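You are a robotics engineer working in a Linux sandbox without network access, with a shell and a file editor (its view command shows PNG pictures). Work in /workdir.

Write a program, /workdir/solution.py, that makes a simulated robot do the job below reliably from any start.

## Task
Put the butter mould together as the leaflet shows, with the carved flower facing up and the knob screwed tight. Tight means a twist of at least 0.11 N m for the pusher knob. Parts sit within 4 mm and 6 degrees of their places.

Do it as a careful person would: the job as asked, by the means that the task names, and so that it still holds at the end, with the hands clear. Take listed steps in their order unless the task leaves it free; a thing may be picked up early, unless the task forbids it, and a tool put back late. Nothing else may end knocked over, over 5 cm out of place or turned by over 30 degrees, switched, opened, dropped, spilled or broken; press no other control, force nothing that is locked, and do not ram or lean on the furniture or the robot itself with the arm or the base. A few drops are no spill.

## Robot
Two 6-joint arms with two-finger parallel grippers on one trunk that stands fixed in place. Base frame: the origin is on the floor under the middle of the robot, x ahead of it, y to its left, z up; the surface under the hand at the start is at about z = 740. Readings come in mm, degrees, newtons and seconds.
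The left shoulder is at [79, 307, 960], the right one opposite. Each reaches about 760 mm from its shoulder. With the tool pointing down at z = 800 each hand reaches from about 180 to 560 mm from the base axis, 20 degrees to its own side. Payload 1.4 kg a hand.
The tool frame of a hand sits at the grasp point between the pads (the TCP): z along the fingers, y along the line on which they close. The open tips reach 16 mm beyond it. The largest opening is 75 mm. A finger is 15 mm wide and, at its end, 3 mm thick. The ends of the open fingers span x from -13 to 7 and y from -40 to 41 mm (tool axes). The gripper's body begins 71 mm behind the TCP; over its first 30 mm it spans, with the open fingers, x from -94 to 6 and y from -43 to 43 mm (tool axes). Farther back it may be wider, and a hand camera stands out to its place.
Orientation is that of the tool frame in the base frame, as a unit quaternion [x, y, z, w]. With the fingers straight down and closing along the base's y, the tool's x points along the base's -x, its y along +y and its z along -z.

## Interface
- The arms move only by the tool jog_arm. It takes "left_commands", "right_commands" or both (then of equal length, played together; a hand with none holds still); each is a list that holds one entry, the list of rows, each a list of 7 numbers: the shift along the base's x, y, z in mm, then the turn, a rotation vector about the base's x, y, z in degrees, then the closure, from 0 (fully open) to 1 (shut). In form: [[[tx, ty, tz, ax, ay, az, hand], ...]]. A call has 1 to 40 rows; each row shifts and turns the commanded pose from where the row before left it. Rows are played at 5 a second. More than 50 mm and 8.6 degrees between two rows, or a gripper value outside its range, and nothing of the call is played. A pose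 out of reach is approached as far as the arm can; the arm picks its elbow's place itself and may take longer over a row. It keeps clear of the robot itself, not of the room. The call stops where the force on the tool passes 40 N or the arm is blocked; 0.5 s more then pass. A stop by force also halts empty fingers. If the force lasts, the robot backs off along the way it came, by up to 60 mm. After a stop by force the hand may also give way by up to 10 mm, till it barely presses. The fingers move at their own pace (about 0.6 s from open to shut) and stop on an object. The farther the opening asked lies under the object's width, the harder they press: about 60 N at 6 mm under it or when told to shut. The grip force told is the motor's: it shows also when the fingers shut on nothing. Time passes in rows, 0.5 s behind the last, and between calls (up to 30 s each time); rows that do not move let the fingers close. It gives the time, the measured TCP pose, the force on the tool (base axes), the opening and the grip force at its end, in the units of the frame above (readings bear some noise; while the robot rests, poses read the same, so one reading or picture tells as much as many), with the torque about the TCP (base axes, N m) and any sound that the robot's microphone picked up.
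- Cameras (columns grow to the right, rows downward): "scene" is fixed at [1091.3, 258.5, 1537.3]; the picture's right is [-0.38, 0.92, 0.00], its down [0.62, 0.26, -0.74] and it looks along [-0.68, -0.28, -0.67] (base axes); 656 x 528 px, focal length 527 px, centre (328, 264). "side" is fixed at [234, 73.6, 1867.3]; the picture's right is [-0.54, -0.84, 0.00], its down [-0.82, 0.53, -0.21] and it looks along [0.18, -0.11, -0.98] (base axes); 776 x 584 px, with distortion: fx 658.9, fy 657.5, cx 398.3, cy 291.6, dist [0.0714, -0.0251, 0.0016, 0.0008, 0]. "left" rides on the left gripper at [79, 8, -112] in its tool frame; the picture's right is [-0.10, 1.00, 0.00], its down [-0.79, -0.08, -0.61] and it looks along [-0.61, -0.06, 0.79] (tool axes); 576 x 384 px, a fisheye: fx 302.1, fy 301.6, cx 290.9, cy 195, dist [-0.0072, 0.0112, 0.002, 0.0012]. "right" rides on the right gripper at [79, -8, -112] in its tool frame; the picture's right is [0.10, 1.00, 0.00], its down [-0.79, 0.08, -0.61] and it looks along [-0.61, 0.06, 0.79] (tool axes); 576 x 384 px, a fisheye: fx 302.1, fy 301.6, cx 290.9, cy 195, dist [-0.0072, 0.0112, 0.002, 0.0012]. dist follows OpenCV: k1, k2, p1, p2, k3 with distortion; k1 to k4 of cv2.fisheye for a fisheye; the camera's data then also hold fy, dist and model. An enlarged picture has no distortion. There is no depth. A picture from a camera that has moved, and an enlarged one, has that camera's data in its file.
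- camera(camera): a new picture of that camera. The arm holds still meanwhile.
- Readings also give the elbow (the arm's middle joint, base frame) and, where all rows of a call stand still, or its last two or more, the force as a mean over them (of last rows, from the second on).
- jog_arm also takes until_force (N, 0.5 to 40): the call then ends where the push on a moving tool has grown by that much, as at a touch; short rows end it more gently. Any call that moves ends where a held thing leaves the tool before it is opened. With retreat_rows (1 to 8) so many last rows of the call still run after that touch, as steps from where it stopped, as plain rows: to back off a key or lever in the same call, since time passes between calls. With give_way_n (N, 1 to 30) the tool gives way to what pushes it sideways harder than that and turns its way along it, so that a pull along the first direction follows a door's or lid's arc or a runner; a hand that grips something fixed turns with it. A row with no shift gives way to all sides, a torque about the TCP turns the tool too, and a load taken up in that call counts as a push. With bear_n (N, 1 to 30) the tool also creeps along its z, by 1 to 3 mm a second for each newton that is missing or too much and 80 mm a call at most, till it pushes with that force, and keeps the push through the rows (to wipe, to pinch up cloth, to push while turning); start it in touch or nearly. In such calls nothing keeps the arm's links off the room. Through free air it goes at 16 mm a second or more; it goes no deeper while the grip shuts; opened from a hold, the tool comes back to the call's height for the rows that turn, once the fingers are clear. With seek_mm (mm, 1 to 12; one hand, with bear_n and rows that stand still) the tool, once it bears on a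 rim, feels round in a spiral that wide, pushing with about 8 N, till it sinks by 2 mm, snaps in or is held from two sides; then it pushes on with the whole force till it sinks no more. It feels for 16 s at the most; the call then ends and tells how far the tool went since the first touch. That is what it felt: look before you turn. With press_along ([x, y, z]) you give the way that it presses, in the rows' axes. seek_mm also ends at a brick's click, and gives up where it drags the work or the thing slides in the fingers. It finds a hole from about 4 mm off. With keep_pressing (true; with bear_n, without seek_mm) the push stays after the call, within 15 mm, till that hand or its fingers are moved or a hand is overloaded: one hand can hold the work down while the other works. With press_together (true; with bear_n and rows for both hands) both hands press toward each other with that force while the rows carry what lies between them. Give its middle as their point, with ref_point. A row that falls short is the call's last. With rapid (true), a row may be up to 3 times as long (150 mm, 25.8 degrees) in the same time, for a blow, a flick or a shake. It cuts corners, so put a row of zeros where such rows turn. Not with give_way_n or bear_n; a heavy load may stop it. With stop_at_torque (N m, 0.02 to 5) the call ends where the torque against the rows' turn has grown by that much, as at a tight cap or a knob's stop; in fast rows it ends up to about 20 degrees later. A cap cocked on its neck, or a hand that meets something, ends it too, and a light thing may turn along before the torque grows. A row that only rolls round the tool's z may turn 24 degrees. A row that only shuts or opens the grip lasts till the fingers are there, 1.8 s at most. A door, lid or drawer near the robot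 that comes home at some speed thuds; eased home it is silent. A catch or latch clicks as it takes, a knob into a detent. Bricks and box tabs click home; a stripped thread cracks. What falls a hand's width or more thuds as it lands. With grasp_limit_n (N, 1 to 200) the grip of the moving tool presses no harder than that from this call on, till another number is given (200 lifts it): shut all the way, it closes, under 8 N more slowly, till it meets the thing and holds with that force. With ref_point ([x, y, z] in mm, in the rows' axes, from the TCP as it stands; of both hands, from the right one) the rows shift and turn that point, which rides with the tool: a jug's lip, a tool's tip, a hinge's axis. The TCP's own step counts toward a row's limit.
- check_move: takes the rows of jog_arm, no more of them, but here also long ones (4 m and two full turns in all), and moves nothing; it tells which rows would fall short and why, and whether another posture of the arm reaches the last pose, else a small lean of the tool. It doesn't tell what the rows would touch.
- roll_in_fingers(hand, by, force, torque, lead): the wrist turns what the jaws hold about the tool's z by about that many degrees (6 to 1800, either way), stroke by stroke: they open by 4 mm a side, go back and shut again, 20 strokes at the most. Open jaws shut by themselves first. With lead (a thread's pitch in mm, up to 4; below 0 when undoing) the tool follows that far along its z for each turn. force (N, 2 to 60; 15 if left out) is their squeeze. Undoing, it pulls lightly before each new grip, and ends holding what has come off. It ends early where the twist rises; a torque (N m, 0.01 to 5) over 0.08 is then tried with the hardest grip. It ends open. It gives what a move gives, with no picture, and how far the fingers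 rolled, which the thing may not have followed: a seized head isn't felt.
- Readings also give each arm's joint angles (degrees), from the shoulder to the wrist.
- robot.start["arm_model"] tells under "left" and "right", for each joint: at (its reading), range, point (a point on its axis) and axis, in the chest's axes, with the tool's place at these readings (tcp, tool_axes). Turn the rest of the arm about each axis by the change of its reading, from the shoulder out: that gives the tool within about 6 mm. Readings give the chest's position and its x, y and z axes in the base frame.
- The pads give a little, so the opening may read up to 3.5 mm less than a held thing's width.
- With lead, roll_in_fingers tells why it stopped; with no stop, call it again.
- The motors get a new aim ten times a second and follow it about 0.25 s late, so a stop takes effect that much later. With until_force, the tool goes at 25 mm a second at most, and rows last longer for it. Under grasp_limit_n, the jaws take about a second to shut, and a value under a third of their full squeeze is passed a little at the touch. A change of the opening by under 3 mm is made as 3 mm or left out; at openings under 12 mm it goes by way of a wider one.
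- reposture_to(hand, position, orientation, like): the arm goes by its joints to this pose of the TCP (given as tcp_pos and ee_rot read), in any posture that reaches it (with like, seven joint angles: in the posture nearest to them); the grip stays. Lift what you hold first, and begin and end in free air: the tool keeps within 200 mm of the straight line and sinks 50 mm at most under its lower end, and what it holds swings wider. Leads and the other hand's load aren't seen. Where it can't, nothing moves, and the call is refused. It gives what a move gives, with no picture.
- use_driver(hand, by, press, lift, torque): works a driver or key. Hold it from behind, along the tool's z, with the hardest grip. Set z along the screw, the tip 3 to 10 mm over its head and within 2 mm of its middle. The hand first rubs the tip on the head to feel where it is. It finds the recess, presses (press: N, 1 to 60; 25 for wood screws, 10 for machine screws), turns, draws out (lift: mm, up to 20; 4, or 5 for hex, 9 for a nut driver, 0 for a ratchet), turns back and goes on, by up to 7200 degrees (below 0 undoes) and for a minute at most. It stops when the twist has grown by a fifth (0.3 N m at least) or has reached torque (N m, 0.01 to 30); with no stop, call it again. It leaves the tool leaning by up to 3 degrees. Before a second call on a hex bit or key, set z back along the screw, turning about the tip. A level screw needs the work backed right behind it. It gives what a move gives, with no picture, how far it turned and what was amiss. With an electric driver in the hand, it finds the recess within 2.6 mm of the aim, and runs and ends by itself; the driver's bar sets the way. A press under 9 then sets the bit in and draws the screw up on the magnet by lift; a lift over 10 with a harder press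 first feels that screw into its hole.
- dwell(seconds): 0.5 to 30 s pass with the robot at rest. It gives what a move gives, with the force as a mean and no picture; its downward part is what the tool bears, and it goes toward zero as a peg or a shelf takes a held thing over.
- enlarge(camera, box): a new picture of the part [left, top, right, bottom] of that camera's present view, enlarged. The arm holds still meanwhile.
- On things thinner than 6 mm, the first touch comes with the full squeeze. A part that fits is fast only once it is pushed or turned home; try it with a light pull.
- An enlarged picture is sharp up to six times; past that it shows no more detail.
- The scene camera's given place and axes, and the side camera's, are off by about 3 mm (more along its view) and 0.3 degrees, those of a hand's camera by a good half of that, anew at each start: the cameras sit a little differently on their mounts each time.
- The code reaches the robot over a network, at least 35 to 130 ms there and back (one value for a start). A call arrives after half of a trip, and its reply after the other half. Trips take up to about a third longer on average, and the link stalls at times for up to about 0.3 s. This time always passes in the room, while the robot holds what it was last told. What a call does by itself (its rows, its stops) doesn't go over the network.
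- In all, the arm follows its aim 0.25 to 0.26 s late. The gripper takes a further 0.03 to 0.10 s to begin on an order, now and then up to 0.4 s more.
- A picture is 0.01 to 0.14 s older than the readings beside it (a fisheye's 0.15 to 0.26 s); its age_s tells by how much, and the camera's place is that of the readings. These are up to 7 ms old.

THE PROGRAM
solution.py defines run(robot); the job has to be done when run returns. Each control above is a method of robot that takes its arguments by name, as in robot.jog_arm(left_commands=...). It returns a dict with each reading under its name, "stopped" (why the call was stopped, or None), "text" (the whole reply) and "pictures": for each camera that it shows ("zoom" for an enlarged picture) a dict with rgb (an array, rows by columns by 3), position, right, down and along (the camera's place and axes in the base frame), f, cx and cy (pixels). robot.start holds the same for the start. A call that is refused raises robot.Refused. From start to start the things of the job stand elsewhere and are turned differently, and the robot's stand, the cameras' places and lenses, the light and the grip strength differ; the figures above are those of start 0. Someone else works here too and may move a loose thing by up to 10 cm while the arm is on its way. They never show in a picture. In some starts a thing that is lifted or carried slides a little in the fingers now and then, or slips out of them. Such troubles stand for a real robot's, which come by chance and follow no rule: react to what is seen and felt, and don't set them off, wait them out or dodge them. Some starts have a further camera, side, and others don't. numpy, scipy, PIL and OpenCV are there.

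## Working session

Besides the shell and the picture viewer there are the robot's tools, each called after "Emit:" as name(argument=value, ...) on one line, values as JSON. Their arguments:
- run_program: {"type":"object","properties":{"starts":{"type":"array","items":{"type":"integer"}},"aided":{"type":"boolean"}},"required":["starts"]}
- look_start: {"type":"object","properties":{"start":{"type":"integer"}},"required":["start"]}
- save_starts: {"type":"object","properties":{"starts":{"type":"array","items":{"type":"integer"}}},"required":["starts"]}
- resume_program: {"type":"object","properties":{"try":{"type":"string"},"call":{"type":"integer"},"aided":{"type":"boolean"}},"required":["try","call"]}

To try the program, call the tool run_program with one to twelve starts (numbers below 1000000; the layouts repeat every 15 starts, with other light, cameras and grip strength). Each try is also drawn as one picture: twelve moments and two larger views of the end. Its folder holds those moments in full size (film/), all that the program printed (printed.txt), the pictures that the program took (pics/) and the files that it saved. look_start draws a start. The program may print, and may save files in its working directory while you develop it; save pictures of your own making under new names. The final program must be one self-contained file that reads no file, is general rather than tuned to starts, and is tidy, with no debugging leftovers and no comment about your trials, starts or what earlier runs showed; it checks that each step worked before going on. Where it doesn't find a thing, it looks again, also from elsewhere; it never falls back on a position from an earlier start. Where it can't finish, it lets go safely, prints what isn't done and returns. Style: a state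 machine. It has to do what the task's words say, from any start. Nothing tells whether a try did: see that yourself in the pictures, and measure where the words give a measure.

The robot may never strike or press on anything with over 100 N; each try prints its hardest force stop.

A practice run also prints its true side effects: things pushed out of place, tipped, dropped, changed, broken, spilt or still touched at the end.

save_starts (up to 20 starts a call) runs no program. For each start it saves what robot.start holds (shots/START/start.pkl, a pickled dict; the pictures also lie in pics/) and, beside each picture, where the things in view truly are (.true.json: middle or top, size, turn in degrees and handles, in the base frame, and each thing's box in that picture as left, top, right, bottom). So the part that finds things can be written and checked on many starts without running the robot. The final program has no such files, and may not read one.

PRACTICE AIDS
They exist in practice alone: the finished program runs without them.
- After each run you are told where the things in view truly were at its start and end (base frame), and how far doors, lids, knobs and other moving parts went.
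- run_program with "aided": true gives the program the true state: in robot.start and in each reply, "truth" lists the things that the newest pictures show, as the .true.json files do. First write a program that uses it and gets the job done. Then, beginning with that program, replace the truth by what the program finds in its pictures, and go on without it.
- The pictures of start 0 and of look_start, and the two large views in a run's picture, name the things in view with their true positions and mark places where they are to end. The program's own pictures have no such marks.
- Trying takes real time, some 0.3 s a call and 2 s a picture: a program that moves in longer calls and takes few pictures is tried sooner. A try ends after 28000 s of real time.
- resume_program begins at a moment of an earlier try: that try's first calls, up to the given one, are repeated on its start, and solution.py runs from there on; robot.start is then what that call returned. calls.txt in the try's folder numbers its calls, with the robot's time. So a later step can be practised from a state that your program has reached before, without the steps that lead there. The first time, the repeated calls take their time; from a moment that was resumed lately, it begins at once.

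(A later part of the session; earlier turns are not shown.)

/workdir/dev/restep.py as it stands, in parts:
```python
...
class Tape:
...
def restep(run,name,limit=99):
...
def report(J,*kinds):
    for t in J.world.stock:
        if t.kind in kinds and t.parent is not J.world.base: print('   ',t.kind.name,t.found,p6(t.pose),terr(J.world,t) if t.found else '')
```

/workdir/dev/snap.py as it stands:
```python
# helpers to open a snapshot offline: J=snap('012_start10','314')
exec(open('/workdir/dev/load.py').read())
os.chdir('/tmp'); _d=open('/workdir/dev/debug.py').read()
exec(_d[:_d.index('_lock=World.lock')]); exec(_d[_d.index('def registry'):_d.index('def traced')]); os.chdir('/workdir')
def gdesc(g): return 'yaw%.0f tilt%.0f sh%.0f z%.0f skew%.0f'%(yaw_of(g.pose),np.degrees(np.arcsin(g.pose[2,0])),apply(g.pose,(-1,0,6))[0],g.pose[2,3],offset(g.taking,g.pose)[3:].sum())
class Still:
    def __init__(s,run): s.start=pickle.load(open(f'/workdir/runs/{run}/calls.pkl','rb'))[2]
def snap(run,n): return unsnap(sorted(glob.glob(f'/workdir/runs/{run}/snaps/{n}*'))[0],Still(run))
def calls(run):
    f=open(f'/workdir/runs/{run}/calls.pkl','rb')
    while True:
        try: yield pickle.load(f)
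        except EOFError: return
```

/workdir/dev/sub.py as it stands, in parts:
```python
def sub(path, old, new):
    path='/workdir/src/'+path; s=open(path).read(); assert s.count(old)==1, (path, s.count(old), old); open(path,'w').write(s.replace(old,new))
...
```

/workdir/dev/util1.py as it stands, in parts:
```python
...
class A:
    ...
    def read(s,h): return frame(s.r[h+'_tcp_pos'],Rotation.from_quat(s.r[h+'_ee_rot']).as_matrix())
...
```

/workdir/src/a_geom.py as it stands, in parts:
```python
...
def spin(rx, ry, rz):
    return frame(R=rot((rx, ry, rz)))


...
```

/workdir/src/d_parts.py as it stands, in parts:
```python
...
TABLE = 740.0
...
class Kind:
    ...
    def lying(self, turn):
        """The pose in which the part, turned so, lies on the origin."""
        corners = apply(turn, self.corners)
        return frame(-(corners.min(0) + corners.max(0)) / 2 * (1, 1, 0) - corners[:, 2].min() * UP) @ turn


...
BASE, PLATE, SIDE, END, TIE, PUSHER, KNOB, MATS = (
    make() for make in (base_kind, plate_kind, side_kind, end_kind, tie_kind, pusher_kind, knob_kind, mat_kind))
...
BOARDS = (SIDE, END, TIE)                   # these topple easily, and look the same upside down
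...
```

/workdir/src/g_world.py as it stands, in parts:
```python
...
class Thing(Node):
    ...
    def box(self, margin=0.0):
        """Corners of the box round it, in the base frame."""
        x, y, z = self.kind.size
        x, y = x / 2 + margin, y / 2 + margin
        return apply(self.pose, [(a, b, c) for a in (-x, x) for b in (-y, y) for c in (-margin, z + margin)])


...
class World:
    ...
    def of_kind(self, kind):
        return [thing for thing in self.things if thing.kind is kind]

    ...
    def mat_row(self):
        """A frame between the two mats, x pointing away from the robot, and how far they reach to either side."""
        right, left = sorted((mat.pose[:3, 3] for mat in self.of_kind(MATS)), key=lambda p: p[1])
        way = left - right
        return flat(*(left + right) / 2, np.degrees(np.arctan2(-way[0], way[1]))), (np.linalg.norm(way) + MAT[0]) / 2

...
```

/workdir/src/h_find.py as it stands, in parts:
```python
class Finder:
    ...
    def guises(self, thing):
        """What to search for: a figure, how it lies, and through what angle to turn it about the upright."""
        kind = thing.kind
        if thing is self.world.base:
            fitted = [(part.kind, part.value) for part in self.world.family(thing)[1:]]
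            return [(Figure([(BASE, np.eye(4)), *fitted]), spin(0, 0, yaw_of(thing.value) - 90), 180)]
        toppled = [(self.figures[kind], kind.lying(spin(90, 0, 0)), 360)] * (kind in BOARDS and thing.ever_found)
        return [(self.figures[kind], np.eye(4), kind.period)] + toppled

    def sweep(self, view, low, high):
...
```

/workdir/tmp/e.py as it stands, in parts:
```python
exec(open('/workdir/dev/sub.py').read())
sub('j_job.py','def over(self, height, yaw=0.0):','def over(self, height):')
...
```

```bash
cd /workdir; cat src/j_job.py
```

```text
# ---------------------------------------------------------------- the job

class Mishap(Exception):
    """A move didn't go as planned."""


class Job:
    """The state machine. Each state is a method that returns the next one."""

    TILES = [(vec(180, y - 215), vec(750, y + 215)) for y in (280, -110, -500)]
    OUTLOOKS = [vec(400, -130), vec(500, -420), vec(520, 200), vec(600, -130), vec(300, 100)]
    PATIENCE = 12                           # visits to one state for one part
    TWIST = 0.25                            # N m to which the knob is screwed
    TURNS = 14                              # about twice as many as the stud's thread has

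    def __init__(self, robot):
        self.world = World(robot)
        self.finder, self.planner = Finder(self.world), Planner(self.world)
        self.berths = {arm: self.planner.berth(arm) for arm in self.world.arms}
        self.move = None
        self.active = self.world.arms[0]    # the arm that moved last
        self.visits = Counter()
        self.turned, self.tight = 0.0, False

    def run(self, state):
        fallbacks = {self.give_up: self.let_go, self.let_go: self.withdraw, self.withdraw: None}
        while state:
            visit = state.__name__, len(self.fitted)
            self.visits[visit] += 1
            if self.visits[visit] > self.PATIENCE and state != self.screw:
                state = self.give_up
            try:
                state = state()
            except (Mishap, self.world.robot.Refused):
                state = fallbacks.get(state, self.recover)

    # ---- what the states share

    @property
    def fitted(self):
        return self.world.family(self.world.base)[1:]

    @property
    def holder(self):
        return next((arm for arm in self.world.arms if arm.load), None)

    def loose(self, kind):
        return [part for part in self.world.of_kind(kind) if part.parent is None]

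    def free_seats(self, kind):
        taken = [part.value[:3, 3] for part in self.fitted if part.kind is kind]
        return [seat for seat in kind.seats if all(np.linalg.norm(seat[:2, 3] - p[:2]) > 20 for p in taken)]

    def dropped(self, arm):
        return arm.load and arm.width < self.move.grip.width - 6

    def glide(self, arm, poses, **options):
        self.active = arm
        if poses is None or arm.glide(poses, **options) or self.dropped(arm):
            raise Mishap

    def travel(self, arm, goal):
        self.glide(arm, None if goal is None else self.planner.route(arm, goal))

    def slide(self, arm, goal, pace, **options):
        self.glide(arm, None if goal is None else straight(arm.tool.value, goal, pace), **options)

    def park(self, *arms):
        for arm in arms:
            if np.linalg.norm(offset(arm.tool.value, self.berths[arm])[:3]) > 40:
                self.travel(arm, self.berths[arm])

    def scan(self, cameras, tiles):
        """Search these stretches of the table for what is missing."""
        sweeps = []
        for low, high in tiles:
            corners = block(*zip(low, high), (TABLE, TABLE + 80)).corners
            sweeps += [self.finder.sweep(view, low, high) for view in (camera.view(corners) for camera in cameras) if view]
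        self.finder.search(sweeps)

    def scan_by_hand(self, place):
        """Search round a place from straight above, with the hand that reaches it best."""
        point = np.r_[place, TABLE]
        (cost, pose), arm = min(((self.planner.outlook(arm, point), arm) for arm in self.world.arms),
                                key=lambda option: option[0][0])
        if cost < np.inf:
            self.park(*(other for other in self.world.arms if other is not arm))
            self.travel(arm, pose)
            self.scan([arm.camera], [(place - 190, place + 190)])

    def over(self, height):
        """The tool pose that holds the part so high over its goal."""
        move = self.move
        goal = self.world.base.pose @ move.goal if move.seated else move.goal
        return raised(goal, height) @ inv(move.part.value)

    def misfit(self):
        """The most by which the part is over its seat and off sideways, and by how much it leans."""
        part, goal = self.move.part, self.move.goal
        pose = inv(goal) @ inv(self.world.base.pose) @ part.pose
        ends = np.array([(x, 0, 0) for x in (-0.43, 0.43)]) * part.kind.size * bool(part.kind.period)
        errors = apply(pose, ends) - ends
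        return errors[:, 2].max(), np.linalg.norm(errors[:, :2], axis=1).max(), tilt_of(pose)

    def watch(self, touching, views=1):
        """Look at the mould and the held part together. Returns those of the two that didn't show."""
        world, move = self.world, self.move
        part = move.part
        world.belief.loosen(part, vec(0.2, 0.05, 0.2, 0.1, 0.1, 0.1) * (1 + touching))
        world.belief.loosen(part, world.swivel(part, 0.3 + 1.2 * touching))
        world.belief.loosen(world.base, vec(0.2, 0.2, 0.02, 0.02, 0.02, 0.1) * (1 + 5 * touching))
        points = np.vstack([part.box(8), apply(world.base.pose @ move.goal, part.kind.corners * (1.3, 1.3, 1))])
        unseen = world.look(move.arm, [world.base, part], points, views)
        if part.kind is KNOB:
            move.goal = frame((*world.of_kind(PUSHER)[0].value[:2, 3], move.goal[2, 3]), move.goal[:3, :3])
        return unseen

    def feel_in(self, depth):
        """Lower the part into the mouth of its guides, circling a little; wider, the more often it has missed."""
        entry = self.move.part.kind.entry
        radius = min(0.5 * self.visits['align', len(self.fitted)], 2.0)
        shares = np.linspace(0, 1, 25)[1:]
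        circle = radius * np.minimum(1, 6 * np.minimum(shares, 1 - shares))[:, None] * np.tile(compass(8), (3, 1))
        self.glide(self.move.arm, [frame(aside) @ self.over(entry + 3 - (3 + depth) * share)
                                   for aside, share in zip(circle, shares)])

    def stroke(self, step):
        """The tool's poses for turning the knob about its axis, from where the hand is as far as it can go."""
        arm, hold = self.move.arm, self.move.grip.pose
        return self.planner.arc(arm, self.upright(self.move.part), hold, step)

    def upright(self, knob):
        """The knob's pose, plumb and turned the way that the hand stands to it."""
        return flat(*knob.pose[:3, 3], yaw_of(self.move.arm.tool.value @ inv(self.move.grip.pose)))

    def twist(self, poses, press, torque):
        """Turn the knob, pressing the mould on the table. Returns whether the twist grew by so much."""
        arm = self.move.arm
        stopped = arm.glide(poses, bear_n=press, press_along=[0, 0, -1], stop_at_torque=torque)
        if stopped and 'torque' not in stopped:
            raise Mishap
        return bool(stopped)

    def watch_knob(self, views=1):
        """Look at the knob on its stud. Returns how high it is over its seat."""
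        world, knob = self.world, self.move.part
        world.belief.loosen(world.of_kind(PUSHER)[0], (0.7, 0.7, 0, 0, 0, 0.5))
        world.belief.loosen(knob, (0.7, 0.7, 0.7, 0, 0, 0))
        world.belief.loosen(world.base, (0.5, 0.5, 0, 0, 0, 0.3))
        if world.look(self.move.arm, [world.base], knob.box(45), views):
            raise Mishap
        return knob.value[2, 3] - KNOB.seats[0][2, 3]

    # ---- the states

    def survey(self):
        """Find everything, and note what the hands have to keep away from."""
        world = self.world
        self.park(*world.arms)
        self.scan(world.fixed_cameras, self.TILES)
        for place in self.OUTLOOKS[:3]:
            if world.missing:
                self.scan_by_hand(place)
        if len(world.of_kind(MATS)) == 2:
            row, reach = world.mat_row()
            world.fixtures.append(fixture(row @ frame((MAT[0] / 2 + 10, 0, 0)) @ spin(0, 20, 0), block((0, 200), (-reach, reach), (0, 300))))
        world.fixtures += [fixture(board.pose, *(block((-28, 28), (7 * side, 13 * side), (0, 12)) for side in (-1, 1)))
                           for board in world.of_kind(END)]
        return self.choose

    def search(self):
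        """Find again what has gone missing: first near its old place, then all over the table."""
        world = self.world
        kind = LEAFLET[min(len(self.fitted), len(LEAFLET) - 1)]

        def wanted():
            return [thing for thing in world.missing if thing.kind is BASE or thing.kind is kind and not self.holder]

        places = [thing.pose[:2, 3] for thing in wanted() if thing.ever_found]
        self.scan([self.active.camera] + world.fixed_cameras, [(place - 130, place + 130) for place in places])
        if wanted():
            self.park(*world.arms)
            self.scan(world.fixed_cameras, self.TILES)
        for place in places + self.OUTLOOKS:
            if wanted():
                self.scan_by_hand(place)
        workable = self.holder or self.loose(kind) or len(self.fitted) == len(LEAFLET)
        return self.choose if world.base.found and workable else self.give_up

    def choose(self):
        """Plan the next move for the part that the leaflet wants next."""
        world = self.world
        if not world.base.found:
            return self.search
        if self.holder:
            return self.carry
        if len(self.fitted) == len(LEAFLET):
            return self.finish if self.tight else self.reach_knob
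        kind = LEAFLET[len(self.fitted)]
        loose = self.loose(kind)
        if len(loose) < len(self.free_seats(kind)) and not self.visits['search', len(self.fitted)] or not loose:
            return self.search
        _, self.move = min((self.planner.plan(part, self.free_seats(kind)) for part in loose), key=lambda plan: plan[0])
        if not self.move and kind in (PLATE, TIE):
            _, self.move = min(map(self.planner.raking, loose), key=lambda plan: plan[0])
        return self.approach if self.move else self.give_up

    def approach(self):
        """Go high over the part and make sure of it."""
        world, move = self.world, self.move
        arm, part = move.arm, move.part
        self.park(*(other for other in world.arms if other is not arm))
        arm.opening = move.grip.wide
        self.travel(arm, self.planner.aloft(arm, drawn_off(part.pose @ move.grip.taking, part.pose, 0), TABLE + 140))
        if world.look(arm, [part]):
            world.lose(part)
            return self.search
        return self.choose if move.outdated() else self.descend

    def descend(self):
        """Come down on the part, looking on the way."""
        world, move = self.world, self.move
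        arm, part, grip = move.arm, move.part, move.grip
        taking = part.pose @ grip.taking
        self.travel(arm, drawn_off(taking, part.pose, part.top + 26 - taking[2, 3]))
        for _ in range(4):
            if world.look(arm, [part]):
                world.lose(part)
            if not part.found or move.outdated():
                raise Mishap
            error = offset(arm.tool.value, part.pose @ grip.taking)
            if np.linalg.norm(error[:3]) < 3 and abs(error[2]) < 2 and np.linalg.norm(error[3:]) < 2:
                break
            self.slide(arm, part.pose @ grip.taking, 10)
        if np.linalg.norm(offset(arm.tool.value, part.pose @ grip.taking)[:3]) > 7:
            raise Mishap
        return self.grasp if grip.width else self.rake

    def rake(self):
        """Draw one end of the part toward the robot, and look for it anew."""
        arm, part = self.move.arm, self.move.part
        self.world.lay(part, self.move.goal)
        self.world.lose(part)
        self.slide(arm, self.planner.drawn(arm, arm.tool.value, self.planner.PULL), 5)
        self.slide(arm, raised(self.planner.drawn(arm, arm.tool.value, -5), 30), 10)
        self.travel(arm, self.planner.aloft(arm, arm.tool.value, TABLE + 140))
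        return self.search

    def grasp(self):
        """Shut the fingers, and feel that the part is between them."""
        world, move = self.world, self.move
        arm, part, grip = move.arm, move.part, move.grip
        error = offset(inv(arm.tool.pose) @ part.pose, inv(grip.taking)) * (1, 0, 1, 0, 1, 0)
        arm.set_fingers(0)
        if abs(arm.width - grip.width) > 4.5:
            raise Mishap
        world.attach(part, arm.tool, world.GRIPPED, arm.tool.pose @ nudged(inv(grip.pose), error))
        arm.load = part
        return self.lift

    def lift(self):
        """Raise the part clear of whatever it is in or on, and see how it sits in the fingers."""
        arm, part = self.move.arm, self.move.part
        points, others = apply(part.pose, part.kind.points), self.planner.obstacles(part)
        rise = next((rise for rise in range(25, 100, 10) if gap(points + rise * UP, others, 5) > 3), 25)
        self.slide(arm, raised(arm.tool.value, rise), 10)
        self.world.look(arm, [part])
        return self.carry

    def carry(self):
        """Bring the part high over its goal, and make sure that the mould is still where it was."""
        world, move = self.world, self.move
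        arm = move.arm
        if move.seated and self.planner.seat_cost(arm, move.part.kind, move.goal, inv(move.part.value)) == np.inf:
            self.move = self.planner.refuge(move)
            return self.carry if self.move else self.give_up
        above = self.over(0)
        bottom = apply(above @ move.part.value, move.part.kind.corners)[:, 2].min()
        self.travel(arm, self.planner.aloft(arm, above, above[2, 3] + TABLE + (POST_TOP + 26 if move.seated else 70) - bottom))
        if world.base in world.look(arm, [world.base, move.part], views=1 + move.seated):
            world.lose(world.base)
            return self.search
        return self.align if move.seated else self.put_down

    def put_down(self):
        """Stand the part on a free spot of the table, to take it anew from there."""
        move = self.move
        if gap(apply(move.goal, move.part.kind.points), self.planner.obstacles(move.part)) < 10:
            self.move = self.planner.refuge(move)
            return self.carry if self.move else self.give_up
        self.travel(move.arm, self.over(15))
        self.world.look(move.arm, [move.part], views=2)
        self.slide(move.arm, self.over(-2), 5)
        return self.release

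    def align(self):
        """Hold the part just over its guides, and correct until the pictures show it true to them."""
        move = self.move
        kind = move.part.kind
        height = kind.entry + 4
        if self.misfit()[0] > height + 8:
            self.travel(move.arm, self.over(height))
        else:
            self.glide(move.arm, straight(move.arm.tool.value, self.over(height + 6), 8) +
                       [self.over(height + rise) for rise in (6, 3, 0)], strained=True)
        for attempt in range(6):
            if self.world.base in self.watch(False, views=1 + (attempt % 3 == 0)):
                return self.carry
            now, aside, lean = self.misfit()
            if max(aside / kind.slack, lean, abs(now - height) / 3.5) < 1 + 0.1 * attempt:
                break
            self.glide(move.arm, [self.over(height + rise) for rise in (6, 6, 3, 0)])
        return self.thread if kind is KNOB else self.insert

    def insert(self):
        """Lower the part along its guides in steps, and see after each that it has followed."""
        move = self.move
        entry = move.part.kind.entry
        self.feel_in(6)
        self.watch(True)
        if self.misfit()[0] > entry - 2:
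            return self.align
        for height in [entry - 38] * (entry > 48) + [-1.5]:
            for push in (0, 4, 8):
                self.slide(move.arm, self.over(height - push), 5, strained=push > 0)
                self.watch(True, views=1 + (push > 0))
                if self.misfit()[0] < (height + 12 if height > 0 else 2.2 + push / 2):
                    break
            else:
                return self.align
        return self.release

    def thread(self):
        """Set the knob on the stud, and turn it till the thread has it."""
        move = self.move
        self.feel_in(3)
        self.twist(self.planner.arc(move.arm, self.upright(move.part), inv(move.part.value), -7.5)[:24], 4, 0.15)
        self.watch(True, views=2)
        height, aside, lean = self.misfit()
        if height < KNOB.entry + 1 and aside < 3.5 and lean < 5:
            return self.release
        self.glide(move.arm, self.planner.arc(move.arm, self.upright(move.part), inv(move.part.value), 7.5))
        return self.lift

    def release(self):
        """Let go and rise. A part that stands free is first allowed to settle in a light grip."""
        world, move = self.world, self.move
        arm, part = move.arm, move.part
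        if not move.seated:
            arm.set_fingers(0, squeeze=1)
            world.lay(part, nudged(move.goal, offset(part.pose, move.goal) * (1, 1, 0, 0, 0, 1)))
        elif arm.load:
            world.install(part, raised(move.goal, self.misfit()[0] if part.kind is KNOB else 0))
            world.belief.loosen(world.base, (1, 1, 0, 0, 0, 0.5))
        arm.set_fingers(move.grip.loose)
        arm.load = None
        self.slide(arm, drawn_off(arm.tool.value, part.pose, self.planner.HOVER), 10)
        return self.inspect if move.seated else self.choose

    def inspect(self):
        """See that the part has stayed in its seat; in doubt, with the arm out of the way."""
        world, arm, part = self.world, self.move.arm, self.move.part
        seat = part.value

        def proud():
            return part.kind is not KNOB and self.misfit()[0] > 3

        if world.look(arm, [world.base, part], part.box(30)) or proud():
            self.park(arm)
            world.install(part, seat)
            if world.base in world.look(None, [world.base, part], part.box(30), views=2):
                world.lose(world.base)
            elif proud():
                world.attach(part, None, world.LEANING)
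        return self.choose

    def reach_knob(self):
        """Bring the open fingers round the knob, in the grip that allows the longest strokes."""
        world = self.world
        knob = world.of_kind(KNOB)[0]
        cost, move = min(self.planner.endings(knob, KNOB.seats), key=lambda ending: ending[0])
        if cost == np.inf:
            return self.give_up
        self.move, arm = move, move.arm
        self.park(*(other for other in world.arms if other is not arm))
        arm.opening = move.grip.loose
        hold = spin(0, 0, yaw_of(world.base.pose @ move.goal) - 20) @ move.grip.pose
        self.travel(arm, self.planner.aloft(arm, frame(knob.pose[:3, 3]) @ hold, knob.pose[2, 3] + 75))
        if world.look(arm, [world.base], views=2):
            world.lose(world.base)
            return self.search
        self.travel(arm, frame(knob.pose[:3, 3]) @ hold)
        return self.screw

    def screw(self):
        """One stroke: open, turn back, take the knob again and turn it on; slowly, once it is nearly home."""
        arm, knob, grip = self.move.arm, self.move.part, self.move.grip
        arm.set_fingers(grip.loose)
        self.glide(arm, self.stroke(8))
        height = self.watch_knob()
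        if np.linalg.norm(offset(arm.tool.value, self.upright(knob) @ grip.pose)[:3] * (1, 1, 0.4)) > 1.5:
            self.glide(arm, [self.upright(knob) @ grip.pose] * 2)
        arm.set_fingers(0, squeeze=20)
        if arm.width < grip.width / 3:
            self.world.lose(knob)
        if abs(arm.width - grip.width) > 4.5:
            raise Mishap
        step = 6 if height > 1.8 else 3
        poses = self.stroke(-step)
        if self.twist(poses, 5, 0.1):
            return self.tighten
        self.turned += max(step * len(poses), 30) / 360
        return self.screw if self.turned < self.TURNS else self.give_up

    def tighten(self):
        """Give the knob the full twist, and see that it is down on the pusher."""
        self.move.arm.set_fingers(0, squeeze=40)
        poses = self.stroke(-1.3)[:38]
        self.tight = len(poses) > 10 and self.twist(poses, 10, self.TWIST) and self.watch_knob(views=2) < 3
        return self.release if self.tight else self.screw

    def recover(self):
        """After a mishap: rise from whatever the hand is at, and start the step afresh."""
        world, arm = self.world, self.active
        if self.move:
            self.planner.failures[self.move.arm, self.move.grip] += 1
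        if self.dropped(arm):
            world.lose(arm.load)
            arm.load = None
        if arm.load:
            return self.lift if arm.tool.value[2, 3] < TABLE + 150 else self.carry
        if self.move and arm.opening < self.move.grip.loose:
            arm.set_fingers(self.move.grip.loose)
        if arm.tool.value[2, 3] < TABLE + 150:
            with suppress(Mishap):
                self.slide(arm, self.planner.aloft(arm, arm.tool.value, arm.tool.value[2, 3] + 40), 10)
        return self.choose if self.move else self.survey

    def finish(self):
        """Take the hands away, and have a last look."""
        world = self.world
        self.park(*world.arms)
        print('The mould is not where it was put together.' if world.look(None, [world.base]) else 'Done.')

    def give_up(self):
        """Tell what is left to do, and bring what is in the hand over a free spot."""
        steps = ['fit the ' + kind.name for kind in LEAFLET[len(self.fitted):]]
        print('Not done:', ', '.join(steps + ['screw the knob tight'] * (not self.tight) or ['take the hands away']))
        if self.holder:
            self.lift()
            self.move = self.planner.refuge(self.move) or self.move
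            self.travel(self.holder, None if self.move.seated else self.over(15))
        return self.let_go

    def let_go(self):
        """Lower what is in the hand till something bears it, and open the fingers."""
        arm = self.active = self.holder or self.active
        if arm.load:
            drop = apply(arm.load.pose, arm.load.kind.corners)[:, 2].min() - TABLE
            arm.glide(straight(arm.tool.value, raised(arm.tool.value, -drop - 1), 5), until_force=15)
            self.world.lose(arm.load)
            arm.load = None
        arm.set_fingers(min(max(arm.opening, arm.width + 8), WIDEST))
        return self.withdraw

    def withdraw(self):
        """Take the hands away."""
        self.slide(self.active, self.planner.aloft(self.active, self.active.tool.value, TABLE + 180), 10)
        self.park(*self.world.arms)


def run(robot):
    job = Job(robot)
    job.run(job.survey)
```

```bash
cd /workdir; cp -r src bak/src_027; cat dev/restep.py; cat dev/debug.py; cat dev/brief.py; cat dev/build.py; ls runs/027_start65 runs/027_start65/snaps | head -80
```

```text
# restep(run,'153_search'): run one state of a snapshot against the recorded replies
exec(open('/workdir/dev/snap.py').read())
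class End(Exception): pass
class Tape:
    class Refused(Exception): pass
    def __init__(s,run,n,limit=99):
        s.it=calls(run); s.start=next(s.it)[2]; s.n=n; s.stop=n+limit
        for _ in range(n): s.keep(next(s.it)[2])
    def keep(s,r):
        if 'truth' in r: s.last_truth=r['truth']
    def __getattr__(s,name):
        if name.startswith('__') or name=='last_truth': raise AttributeError
        def call(**kw):
            n,k,r=next(s.it); s.n+=1
            if n!=name or k.get('camera')!=kw.get('camera') or s.n>s.stop: raise End
            s.keep(r); return r
        return call
def restep(run,name,limit=99):
    path=sorted(glob.glob(f'/workdir/runs/{run}/snaps/{name}*'))[0]; b=os.path.basename(path)
    J=unsnap(path,Tape(run,int(b[:3]),limit)); t0=time.time()
    for t in J.world.stock: t.__dict__.setdefault('ever_found',False)
    try: nxt=getattr(J,b[4:-4])().__name__
    except End: nxt='(end of tape)'
    except Mishap: nxt='MISHAP'
    print(run,b,'->',nxt,'n',J.world.robot.n,'%.0fs'%(time.time()-t0))
    return J
def report(J,*kinds):
    for t in J.world.stock:
        if t.kind in kinds and t.parent is not J.world.base: print('   ',t.kind.name,t.found,p6(t.pose),terr(J.world,t) if t.found else '')
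import pickle,time,os
np.set_printoptions(precision=1,suppress=True,linewidth=200)
NAMES={'butter mould base':BASE,'carved flower plate':PLATE,'grooved side board':SIDE,'end board':END,'tie bar':TIE,'butter pusher':PUSHER,'pusher knob':KNOB,'mould parts board':MATS,'mould fittings board':MATS}
def true_pose(t):
    k=NAMES[t['name']]
    T=flat(t['centre'][0],t['centre'][1],t['centre'][2]-t['size'][2]/2,t['yaw']+(90 if k in(END,TIE) else 0))
    if k is MATS: T[2,3]=740
    return T
LOGF=open('log.txt','w')
def log(*a): print(*a,file=LOGF,flush=True)
class Rec:
    def __init__(s,robot):
        s.robot=robot; s.Refused=robot.Refused; s.start=robot.start; s.n=0; s.f=open('calls.pkl','wb'); s.truth={}; s.t0=time.time(); s.keep('start',{},s.start)
    def keep(s,name,kw,r):
        pickle.dump((name,kw,r),s.f); s.f.flush()
        if 'truth' in r: s.last_truth=r['truth']
    def __getattr__(s,name):
        def call(**kw):
            s.n+=1
            r=getattr(s.robot,name)(**kw); s.keep(name,kw,r)
            if name not in('enlarge','camera'):
                h=kw.get('hand') or ('left' if 'left_commands' in kw else 'right')
                rows=kw.get(h+'_commands',[[]])[0]
                extra=[l for l in r['text'].split('\n') if not l.startswith(('clock','left','right','chest'))]
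                log('   #%d %s %s %d rows %s'%(s.n,name,h[0],len(rows),np.sum(rows,0)[:6] if rows else ''),{k:v for k,v in kw.items() if 'commands' not in k} or '','t',r.get('clock'),'p',r.get(h+'_tcp_pos'),'F',r.get(h+'_force'),'w',r.get(h+'_width'),r.get(h+'_finger_force'),r['stopped'] or '',' '.join(extra)[:400])
            return r
        return call
def overlay(view,nodes):
    im=np.clip(view.rgb[...,::-1]*1.2,0,255).astype(np.uint8).copy()
    for t in traces_of(view,nodes):
        for uv,h in zip(t.uv,t.hits()):
            cv2.circle(im,tuple(np.round(uv*16).astype(int)),14,(0,255,0) if h>0.35 else (255,0,255),-1,cv2.LINE_AA,4)
    return im
def p6(T): return np.r_[T[:3,3],turn_of(T[:3,:3])]
def truth_of(w,thing):
    ts=[t for t in getattr(w.robot,'last_truth',[]) if NAMES.get(t['name']) is thing.kind]
    if not ts: return None
    mid=apply(thing.pose,(0,0,thing.kind.size[2]/2))
    return min(ts,key=lambda t:np.linalg.norm(mid-t['centre']))
def terr(w,thing):
    t=truth_of(w,thing)
    if t is None: return ''
    mid=apply(thing.pose,(0,0,thing.kind.size[2]/2))
    return 'err%s y%.0f t%.0f/%.0f'%(mid-t['centre'],wrap(yaw_of(thing.pose)-yaw_of(true_pose(t)),thing.kind.period or 1e-3),tilt_of(thing.pose),t['tilt'])
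_lock=World.lock; QUIET=[0]
def lock(self,views,root,*a,**k):
    before=root.value; t0=time.time()
    s,n=_lock(self,views,root,*a,**k)
    if QUIET[0] or not views: return s,n
    cams=[[c.name for c in self.fixed_cameras+[a.camera for a in self.arms] if c.node is v.camera][0] for v in views]
    log('     @%d %-11s %-6s'%(views[-1].n,'+'.join(c[:2] for c in cams),root.kind.name[:6]),'none' if s is None else '%.2f/%d'%(s,n),'d',offset(root.value,before),terr(self,root),'%.1fs'%(time.time()-t0))
    os.makedirs('ov',exist_ok=True)
    for view,cam in zip(views,cams):
        view.drawn=list(dict.fromkeys(getattr(view,'drawn',[])+self.family(root)))
        cv2.imwrite('ov/%03d_%s.jpg'%(view.n,cam),overlay(view,view.drawn),[cv2.IMWRITE_JPEG_QUALITY,88])
    return s,n
World.lock=lock
_view=Camera.view
def view(self,points):
    v=_view(self,points)
    if v: v.n=self.robot.n
    return v
Camera.view=view
_attempt=Finder.attempt
def attempt(self,thing,*a):
    thing.merit=m=_attempt(self,thing,*a); return m
Finder.attempt=attempt
_search=Finder.search
def search(self,sweeps):
    QUIET[0]=1; before=self.world.missing; _search(self,sweeps); QUIET[0]=0
    log('  FOUND',[(t.kind.name[:5],round(getattr(t,'merit',0),2),t.pose[:3,3].round().tolist()) for t in before if t.found],'missing',[t.kind.name for t in self.world.missing])
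Finder.search=search
_misfit=Job.misfit
def misfit(self):
    m=_misfit(self); w=self.world; a,b=truth_of(w,self.move.part),truth_of(w,w.base); ex=''
    if a and b:
        k=self.move.part.kind; B=true_pose(b)
        if abs(wrap(yaw_of(B)-yaw_of(w.base.pose)))>90: B=B@spin(0,0,180)
        ex='true %s'%(apply(inv(self.move.goal)@inv(B),a['centre'])-(0,0,k.size[2]/2))
    log('  misfit',np.array(m),p6(inv(self.move.goal)@inv(w.base.pose)@self.move.part.pose),ex); return m
Job.misfit=misfit
def gdesc(g): return 'yaw%.0f tilt%.0f sh%.0f z%.0f skew%.0f'%(yaw_of(g.pose),np.degrees(np.arcsin(g.pose[2,0])),apply(g.pose,(-1,0,6))[0],g.pose[2,3],offset(g.taking,g.pose)[3:].sum())
def registry():
    G=globals(); reg={('c',k):v for k,v in G.items() if isinstance(v,type) and v.__module__==Job.__module__}
    for k in (BASE,PLATE,SIDE,END,TIE,PUSHER,KNOB,MATS):
        reg['k',k.name]=k; reg['s',k.name]=k.shape
        for i,g in enumerate(GRIPS.get(k,[])): reg['g',k.name,i]=g
    reg['p']=PALM
    for k,v in FINGERS.items(): reg['f',k]=v
    return reg
def snapshot(job,name):
    robot=job.world.robot; ids={id(v):k for k,v in registry().items()}; ids[id(robot)]='robot'; ids[id(job.finder)]='finder'
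    for k,v in robot.start['pictures'].items(): ids[id(v)]=('pic',k)
    for a in job.world.arms: a.reply=None
    class P(pickle.Pickler):
        def persistent_id(s,o): return ids.get(id(o))
    os.makedirs('snaps',exist_ok=True)
    with open('snaps/%03d_%s.pkl'%(robot.n,name),'wb') as f: P(f).dump(job)
def unsnap(path,robot):
    reg=registry(); reg['robot']=robot; reg['finder']=None
    for k,v in robot.start['pictures'].items(): reg['pic',k]=v
    class U(pickle.Unpickler):
        def persistent_load(s,k): return reg[k]
    job=U(open(path,'rb')).load(); job.finder=Finder(job.world); return job
def traced(name):
    f=getattr(Job,name)
    def g(self):
        m=self.move; robot=self.world.robot
        log('== %s fitted=%d n=%d real=%d'%(name,len(self.fitted),robot.n,time.time()-robot.t0),(m.part.kind.name,m.arm.name,gdesc(m.grip),'seat' if m.seated else 'spot',np.r_[m.goal[:2,3],yaw_of(m.goal)]) if m and name=='approach' else '')
        snapshot(self,name)
        if len(self.fitted)>=STOP[0] or time.time()-robot.t0>STOP[1]: print('dev stop'); return None
        try: return f(self)
        except Mishap:
            import traceback; log('MISHAP',[(fr.name,fr.lineno) for fr in traceback.extract_tb(__import__('sys').exc_info()[2])][1:]); raise
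    g.__name__=name; setattr(Job,name,g)
STOP=[99,7000]; RESUME=None
_src=open('/workdir/src/j_job.py').read()
for _n in __import__('re').findall(r'def (\w+)\(self\)',_src[_src.index('# ---- the states'):]): traced(_n)
def run(robot):
    rec=Rec(robot)
    if RESUME:
        import glob
        path=glob.glob('/workdir/runs/%s/snaps/%s*'%RESUME)[0]; first=pickle.load(open(path.split('/snaps')[0]+'/calls.pkl','rb'))
        rec.start=first[2]; rec.f.seek(0); rec.f.truncate(); rec.keep(*first); rec.n=int(RESUME[1][:3])
        job=unsnap(path,rec); job.run(getattr(job,os.path.basename(path)[4:-4]))
    else:
        job=Job(rec); job.run(job.survey)
# compact course of the runs: python3 dev/brief.py 017
import sys,glob,re
for d in sorted(glob.glob('/workdir/runs/%s*'%sys.argv[1])):
    out=[]; low=0
    for l in open(d+'/log.txt'):
        m=re.match(r'== (\w+) fitted=(\d+) n=(\d+) real=\d+ ?(.*)',l)
        if m:
            s,f,n,x=m.groups()
            if s=='approach':
                p=re.findall(r"'([^']*)'",x); out.append('\n  [%s] %s %s %s %s:'%(n,p[0][:5],p[1][0],p[2],p[3]))
            elif s=='screw' and out[-1].startswith('screw'): out[-1]='screw*%d'%(int(out[-1][6:] or 1)+1)
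            elif s not in('choose','descend','grasp','lift','release','inspect'): out.append(s if s=='screw' else '%s@%s'%(s,n))
        elif l.startswith('MISHAP'): out.append('MISHAP:'+re.findall(r"'(\w+)'",l)[0])
        elif 'FOUND' in l: out.append('found(%s)miss%s'%(','.join(re.findall(r"\('([\w ]+)', np",l)) if l.count('np.')<5 else 'many',l.split('missing')[1].strip()))
        elif 'stopped in' in l and 'torque' not in l: out.append('STOP#'+l.split()[0][1:])
        elif re.search(r'thud|crack|click|left the|slid',l): out.append('SOUND#'+l.split()[0][1:])
    print('##',d.split('/')[-1],' '.join(out).replace(' sh0','').replace(' skew0',''))
# python3 dev/build.py [tail files...]  -> solution.py
import glob,sys
s=''.join(open(f).read() for f in sorted(glob.glob('/workdir/src/*.py')))
for f in sys.argv[1:]: s+='\n\n'+open(f).read()
open('/workdir/solution.py','w').write(s)
compile(s,'solution.py','exec')
runs/027_start65:
calls.pkl
calls.txt
film
film.png
log.txt
ov
pics
printed.txt
snaps
solution.py

runs/027_start65/snaps:
279_inspect.pkl
285_choose.pkl
285_search.pkl
294_approach.pkl
294_choose.pkl
297_search.pkl
300_approach.pkl
300_choose.pkl
304_descend.pkl
311_recover.pkl
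312_choose.pkl
312_search.pkl
315_approach.pkl
315_choose.pkl
317_descend.pkl
323_grasp.pkl
324_lift.pkl
326_carry.pkl
329_align.pkl
332_insert.pkl
348_release.pkl
350_inspect.pkl
```

```bash
cd /workdir; python3 - <<'EOF'
exec(open('/workdir/dev/sub.py').read())
sub('h_find', """        toppled = [(self.figures[kind], kind.lying(spin(90, 0, 0)), 360)] * (kind in BOARDS and thing.ever_found)
        return [(self.figures[kind], np.eye(4), kind.period)] + toppled
""", """        falls = [spin(90, 0, 0)] * (kind in BOARDS) + [spin(0, 90, 0)] * (kind is END)
        toppled = [(self.figures[kind], kind.lying(fall), 360) for fall in falls if thing.ever_found]
        return [(self.figures[kind], np.eye(4), kind.period)] + toppled
""")
sub('h_find', """        world = self.world
        if len(world.of_kind(MATS)) == 2:
            row, reach = world.mat_row()
            x, y, _""", """        world = self.world
        if thing.box()[:, 2].min() < TABLE - 6:
            return False
        if len(world.of_kind(MATS)) == 2:
            row, reach = world.mat_row()
            x, y, _""")
EOF
cat dev/sub.py; git diff --stat 2>/dev/null; grep -n "falls\|TABLE - 6" src/h_find.py
cat > tmp/t1.py <<'EOF'
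exec(open('/workdir/dev/restep.py').read())
for name in ('285_search','297_search','312_search'):
    J=restep('027_start65',name); report(J,END)
EOF
OMP_NUM_THREADS=1 python3 tmp/t1.py
```

```text
def sub(path, old, new):
    path='/workdir/src/'+path; s=open(path).read(); assert s.count(old)==1, (path, s.count(old), old); open(path,'w').write(s.replace(old,new))
def between(path, a, b, new):
    path='/workdir/src/'+path; s=open(path).read(); i=s.index(a); j=s.index(b,i) if b else len(s); open(path,'w').write(s[:i]+new+s[j:])Traceback (most recent call last):
  File "<stdin>", line 2, in <module>
  File "<string>", line 2, in sub
FileNotFoundError: [Errno 2] No such file or directory: '/workdir/src/h_find'
Traceback (most recent call last):
  File "/workdir/tmp/t1.py", line 3, in <module>
    J=restep('027_start65',name); report(J,END)
  File "<string>", line 20, in restep
  File "<string>", line 8, in __init__
StopIteration
```

```bash
cd /workdir; python3 - <<'EOF'
exec(open('/workdir/dev/sub.py').read())
sub('h_find.py', """        toppled = [(self.figures[kind], kind.lying(spin(90, 0, 0)), 360)] * (kind in BOARDS and thing.ever_found)
        return [(self.figures[kind], np.eye(4), kind.period)] + toppled
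""", """        falls = [spin(90, 0, 0)] * (kind in BOARDS) + [spin(0, 90, 0)] * (kind is END)
        toppled = [(self.figures[kind], kind.lying(fall), 360) for fall in falls if thing.ever_found]
        return [(self.figures[kind], np.eye(4), kind.period)] + toppled
""")
sub('h_find.py', """        world = self.world
        if len(world.of_kind(MATS)) == 2:
            row, reach = world.mat_row()
            x, y, _""", """        world = self.world
        if thing.box()[:, 2].min() < TABLE - 6:
            return False
        if len(world.of_kind(MATS)) == 2:
            row, reach = world.mat_row()
            x, y, _""")
EOF
cat > tmp/t1.py <<'EOF'
exec(open('/workdir/dev/restep.py').read())
_init=Tape.__init__
def init(s,run,n,limit=99):
    _init(s,run,n-279,limit); s.n=n; s.stop=n+limit
Tape.__init__=init
for name in ('285_search','297_search','312_search'):
    J=restep('027_start65',name); report(J,END)
    for t in J.world.robot.last_truth:
        if t['name']=='end board': print('      true',t['centre'],t['yaw'],t['tilt'])
EOF
OMP_NUM_THREADS=1 python3 tmp/t1.py
```

```text
027_start65 285_search.pkl -> choose n 294 56s
    end board True [ 237.7 -398.4  772.1  -25.9   87.3   26. ] err[-4.2 -0.1  0.1] y90 t90/90
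      true [339.0, -136.0, 790.0] 25.0 180
      true [267.0, -382.0, 772.0] -57.0 90
027_start65 297_search.pkl -> choose n 300 19s
    end board True [ 237.9 -398.   772.2  -26.    87.2   26. ] err[-4.   0.4  0.2] y-77 t90/90
      true [339.0, -136.0, 790.0] 25.0 180
      true [267.0, -382.0, 772.0] -57.0 90
027_start65 312_search.pkl -> choose n 315 18s
    end board True [ 237.6 -392.8  776.1  -26.1   87.3   25.2] err[-4.1  5.4  4. ] y75 t90/90
      true [339.0, -136.0, 790.0] 25.0 180
      true [267.0, -382.0, 772.0] -57.0 90
```

```bash
cd /workdir; python3 dev/build.py; awk 'length>120{print FILENAME": "FNR": "length": "$0}' src/*.py; python3 -m pyflakes solution.py 2>&1 | head; python3 - <<'EOF'
import re,ast,collections,glob,json
s=open('/workdir/solution.py').read()
t=ast.parse(s)
names=collections.Counter(re.findall(r'\b\w+\b',s))
for n in ast.walk(t):
    if isinstance(n,(ast.FunctionDef,ast.ClassDef)) and names[n.name]<2: print('unused def',n.name)
stores={n.attr for n in ast.walk(t) if isinstance(n,ast.Attribute) and isinstance(n.ctx,ast.Store)}
loads={n.attr for n in ast.walk(t) if isinstance(n,ast.Attribute) and isinstance(n.ctx,ast.Load)}
print('attr never read',stores-loads)
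methods={f.name for c in ast.walk(t) if isinstance(c,ast.ClassDef) for f in c.body if isinstance(f,ast.FunctionDef)}
print('methods never read',{m for m in methods-loads if not m.startswith('__')})
nl={n.id for n in ast.walk(t) if isinstance(n,ast.Name) and isinstance(n.ctx,ast.Load)}
ns={n.id for n in ast.walk(t) if isinstance(n,ast.Name) and isinstance(n.ctx,ast.Store)}
print('names never read',ns-nl-loads)
for f in ast.walk(t):
    if isinstance(f,ast.FunctionDef):
        l={n.id for n in ast.walk(f) if isinstance(n,ast.Name) and isinstance(n.ctx,ast.Load)}
        st={n.id for n in ast.walk(f) if isinstance(n,ast.Name) and isinstance(n.ctx,ast.Store)}|{a.arg for a in f.args.args}
        u=st-l-{'_','self'}
        if u: print('unused local',f.name,u)
c=collections.Counter()
for f in glob.glob('/workdir/shots/*/pics/000_scene.true.json'):
    d=json.load(open(f)); d=d if isinstance(d,list) else d.get('things',d)
    for x in d: c[x['name'],round(x.get('tilt',0))]+=1
print(sorted(c.items()))
EOF
```

```text
src/c_shapes.py: 145: 122:             self._edge((x, y, z) + radius * c, np.cross(UP, c), *faces, 0.01 * (k in bends), weight * (1.0 if k else 0.5))
src/i_plan.py: 38: 121:              for yaw in (0, 180) for tilt in tilts for tip in tips for shift in sorted({*shifts, *(-s for s in shifts)})]
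src/i_plan.py: 40: 122:     return grips + [Grip(pinch(yaw, tilt, 0, tips[0]), kind.size[1], abs(tilt) / 20 + 1 + np.linalg.norm(turn) / 12, turn)
src/i_plan.py: 285: 132:         table = np.array([(x, y, TABLE + 30) for x in range(300, 601, 50) for y in (-500, -400, *range(-300, 101, 50), 250)], float)
src/i_plan.py: 304: 121:         poses = (self.drawn(arm, raised(T, height - T[2, 3]), pull) for pull in (*range(0, 200, 10), -10, -20, -40, -60))
src/i_plan.py: 318: 129:             return min(gap(placed, things, 25), placed[:, 2].min() - TABLE, gap(placed[::5], [other.tool, other.links], 60) - 25)
src/i_plan.py: 340: 125:             gone = np.r_[0, np.cumsum([np.linalg.norm(offset(a, b) * (1, 1, 0.1, 2, 2, 2)) for a, b in zip(path, path[1:])])]
src/i_plan.py: 341: 123:             needs = np.minimum(18, np.minimum(min(ends[0], 4) - 2 + gone / 6, min(ends[1], 4) - 2 + (gone[-1] - gone) / 6))
src/i_plan.py: 350: 121:         rows = np.r_[0, np.cumsum([max(np.linalg.norm(s[:3]) / pace, np.linalg.norm(s[3:]) / 7.5, 1e-6) for s in steps])]
src/j_job.py: 80: 123:             sweeps += [self.finder.sweep(view, low, high) for view in (camera.view(corners) for camera in cameras) if view]
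src/j_job.py: 168: 141:             world.fixtures.append(fixture(row @ frame((MAT[0] / 2 + 10, 0, 0)) @ spin(0, 20, 0), block((0, 200), (-reach, reach), (0, 300))))
src/j_job.py: 281: 127:         self.travel(arm, self.planner.aloft(arm, above, above[2, 3] + TABLE + (POST_TOP + 26 if move.seated else 70) - bottom))
python3.13: No module named pyflakes
unused def wrap
unused def __len__
attr never read {'force', 'reply'}
methods never read {'doubt'}
names never read {'_'}
[(('butter mould base', 0), 35), (('butter pusher', 0), 25), (('butter pusher', 6), 8), (('butter pusher', 8), 2), (('carved flower plate', 0), 32), (('carved flower plate', 7), 3), (('end board', 0), 70), (('grooved side board', 0), 70), (('mould fittings board', 0), 30), (('mould parts board', 0), 35), (('pusher knob', 0), 35), (('tie bar', 0), 65), (('tie bar', 9), 2), (('tie bar', 10), 3), (('yellow t-shirt', 0), 31)]
```

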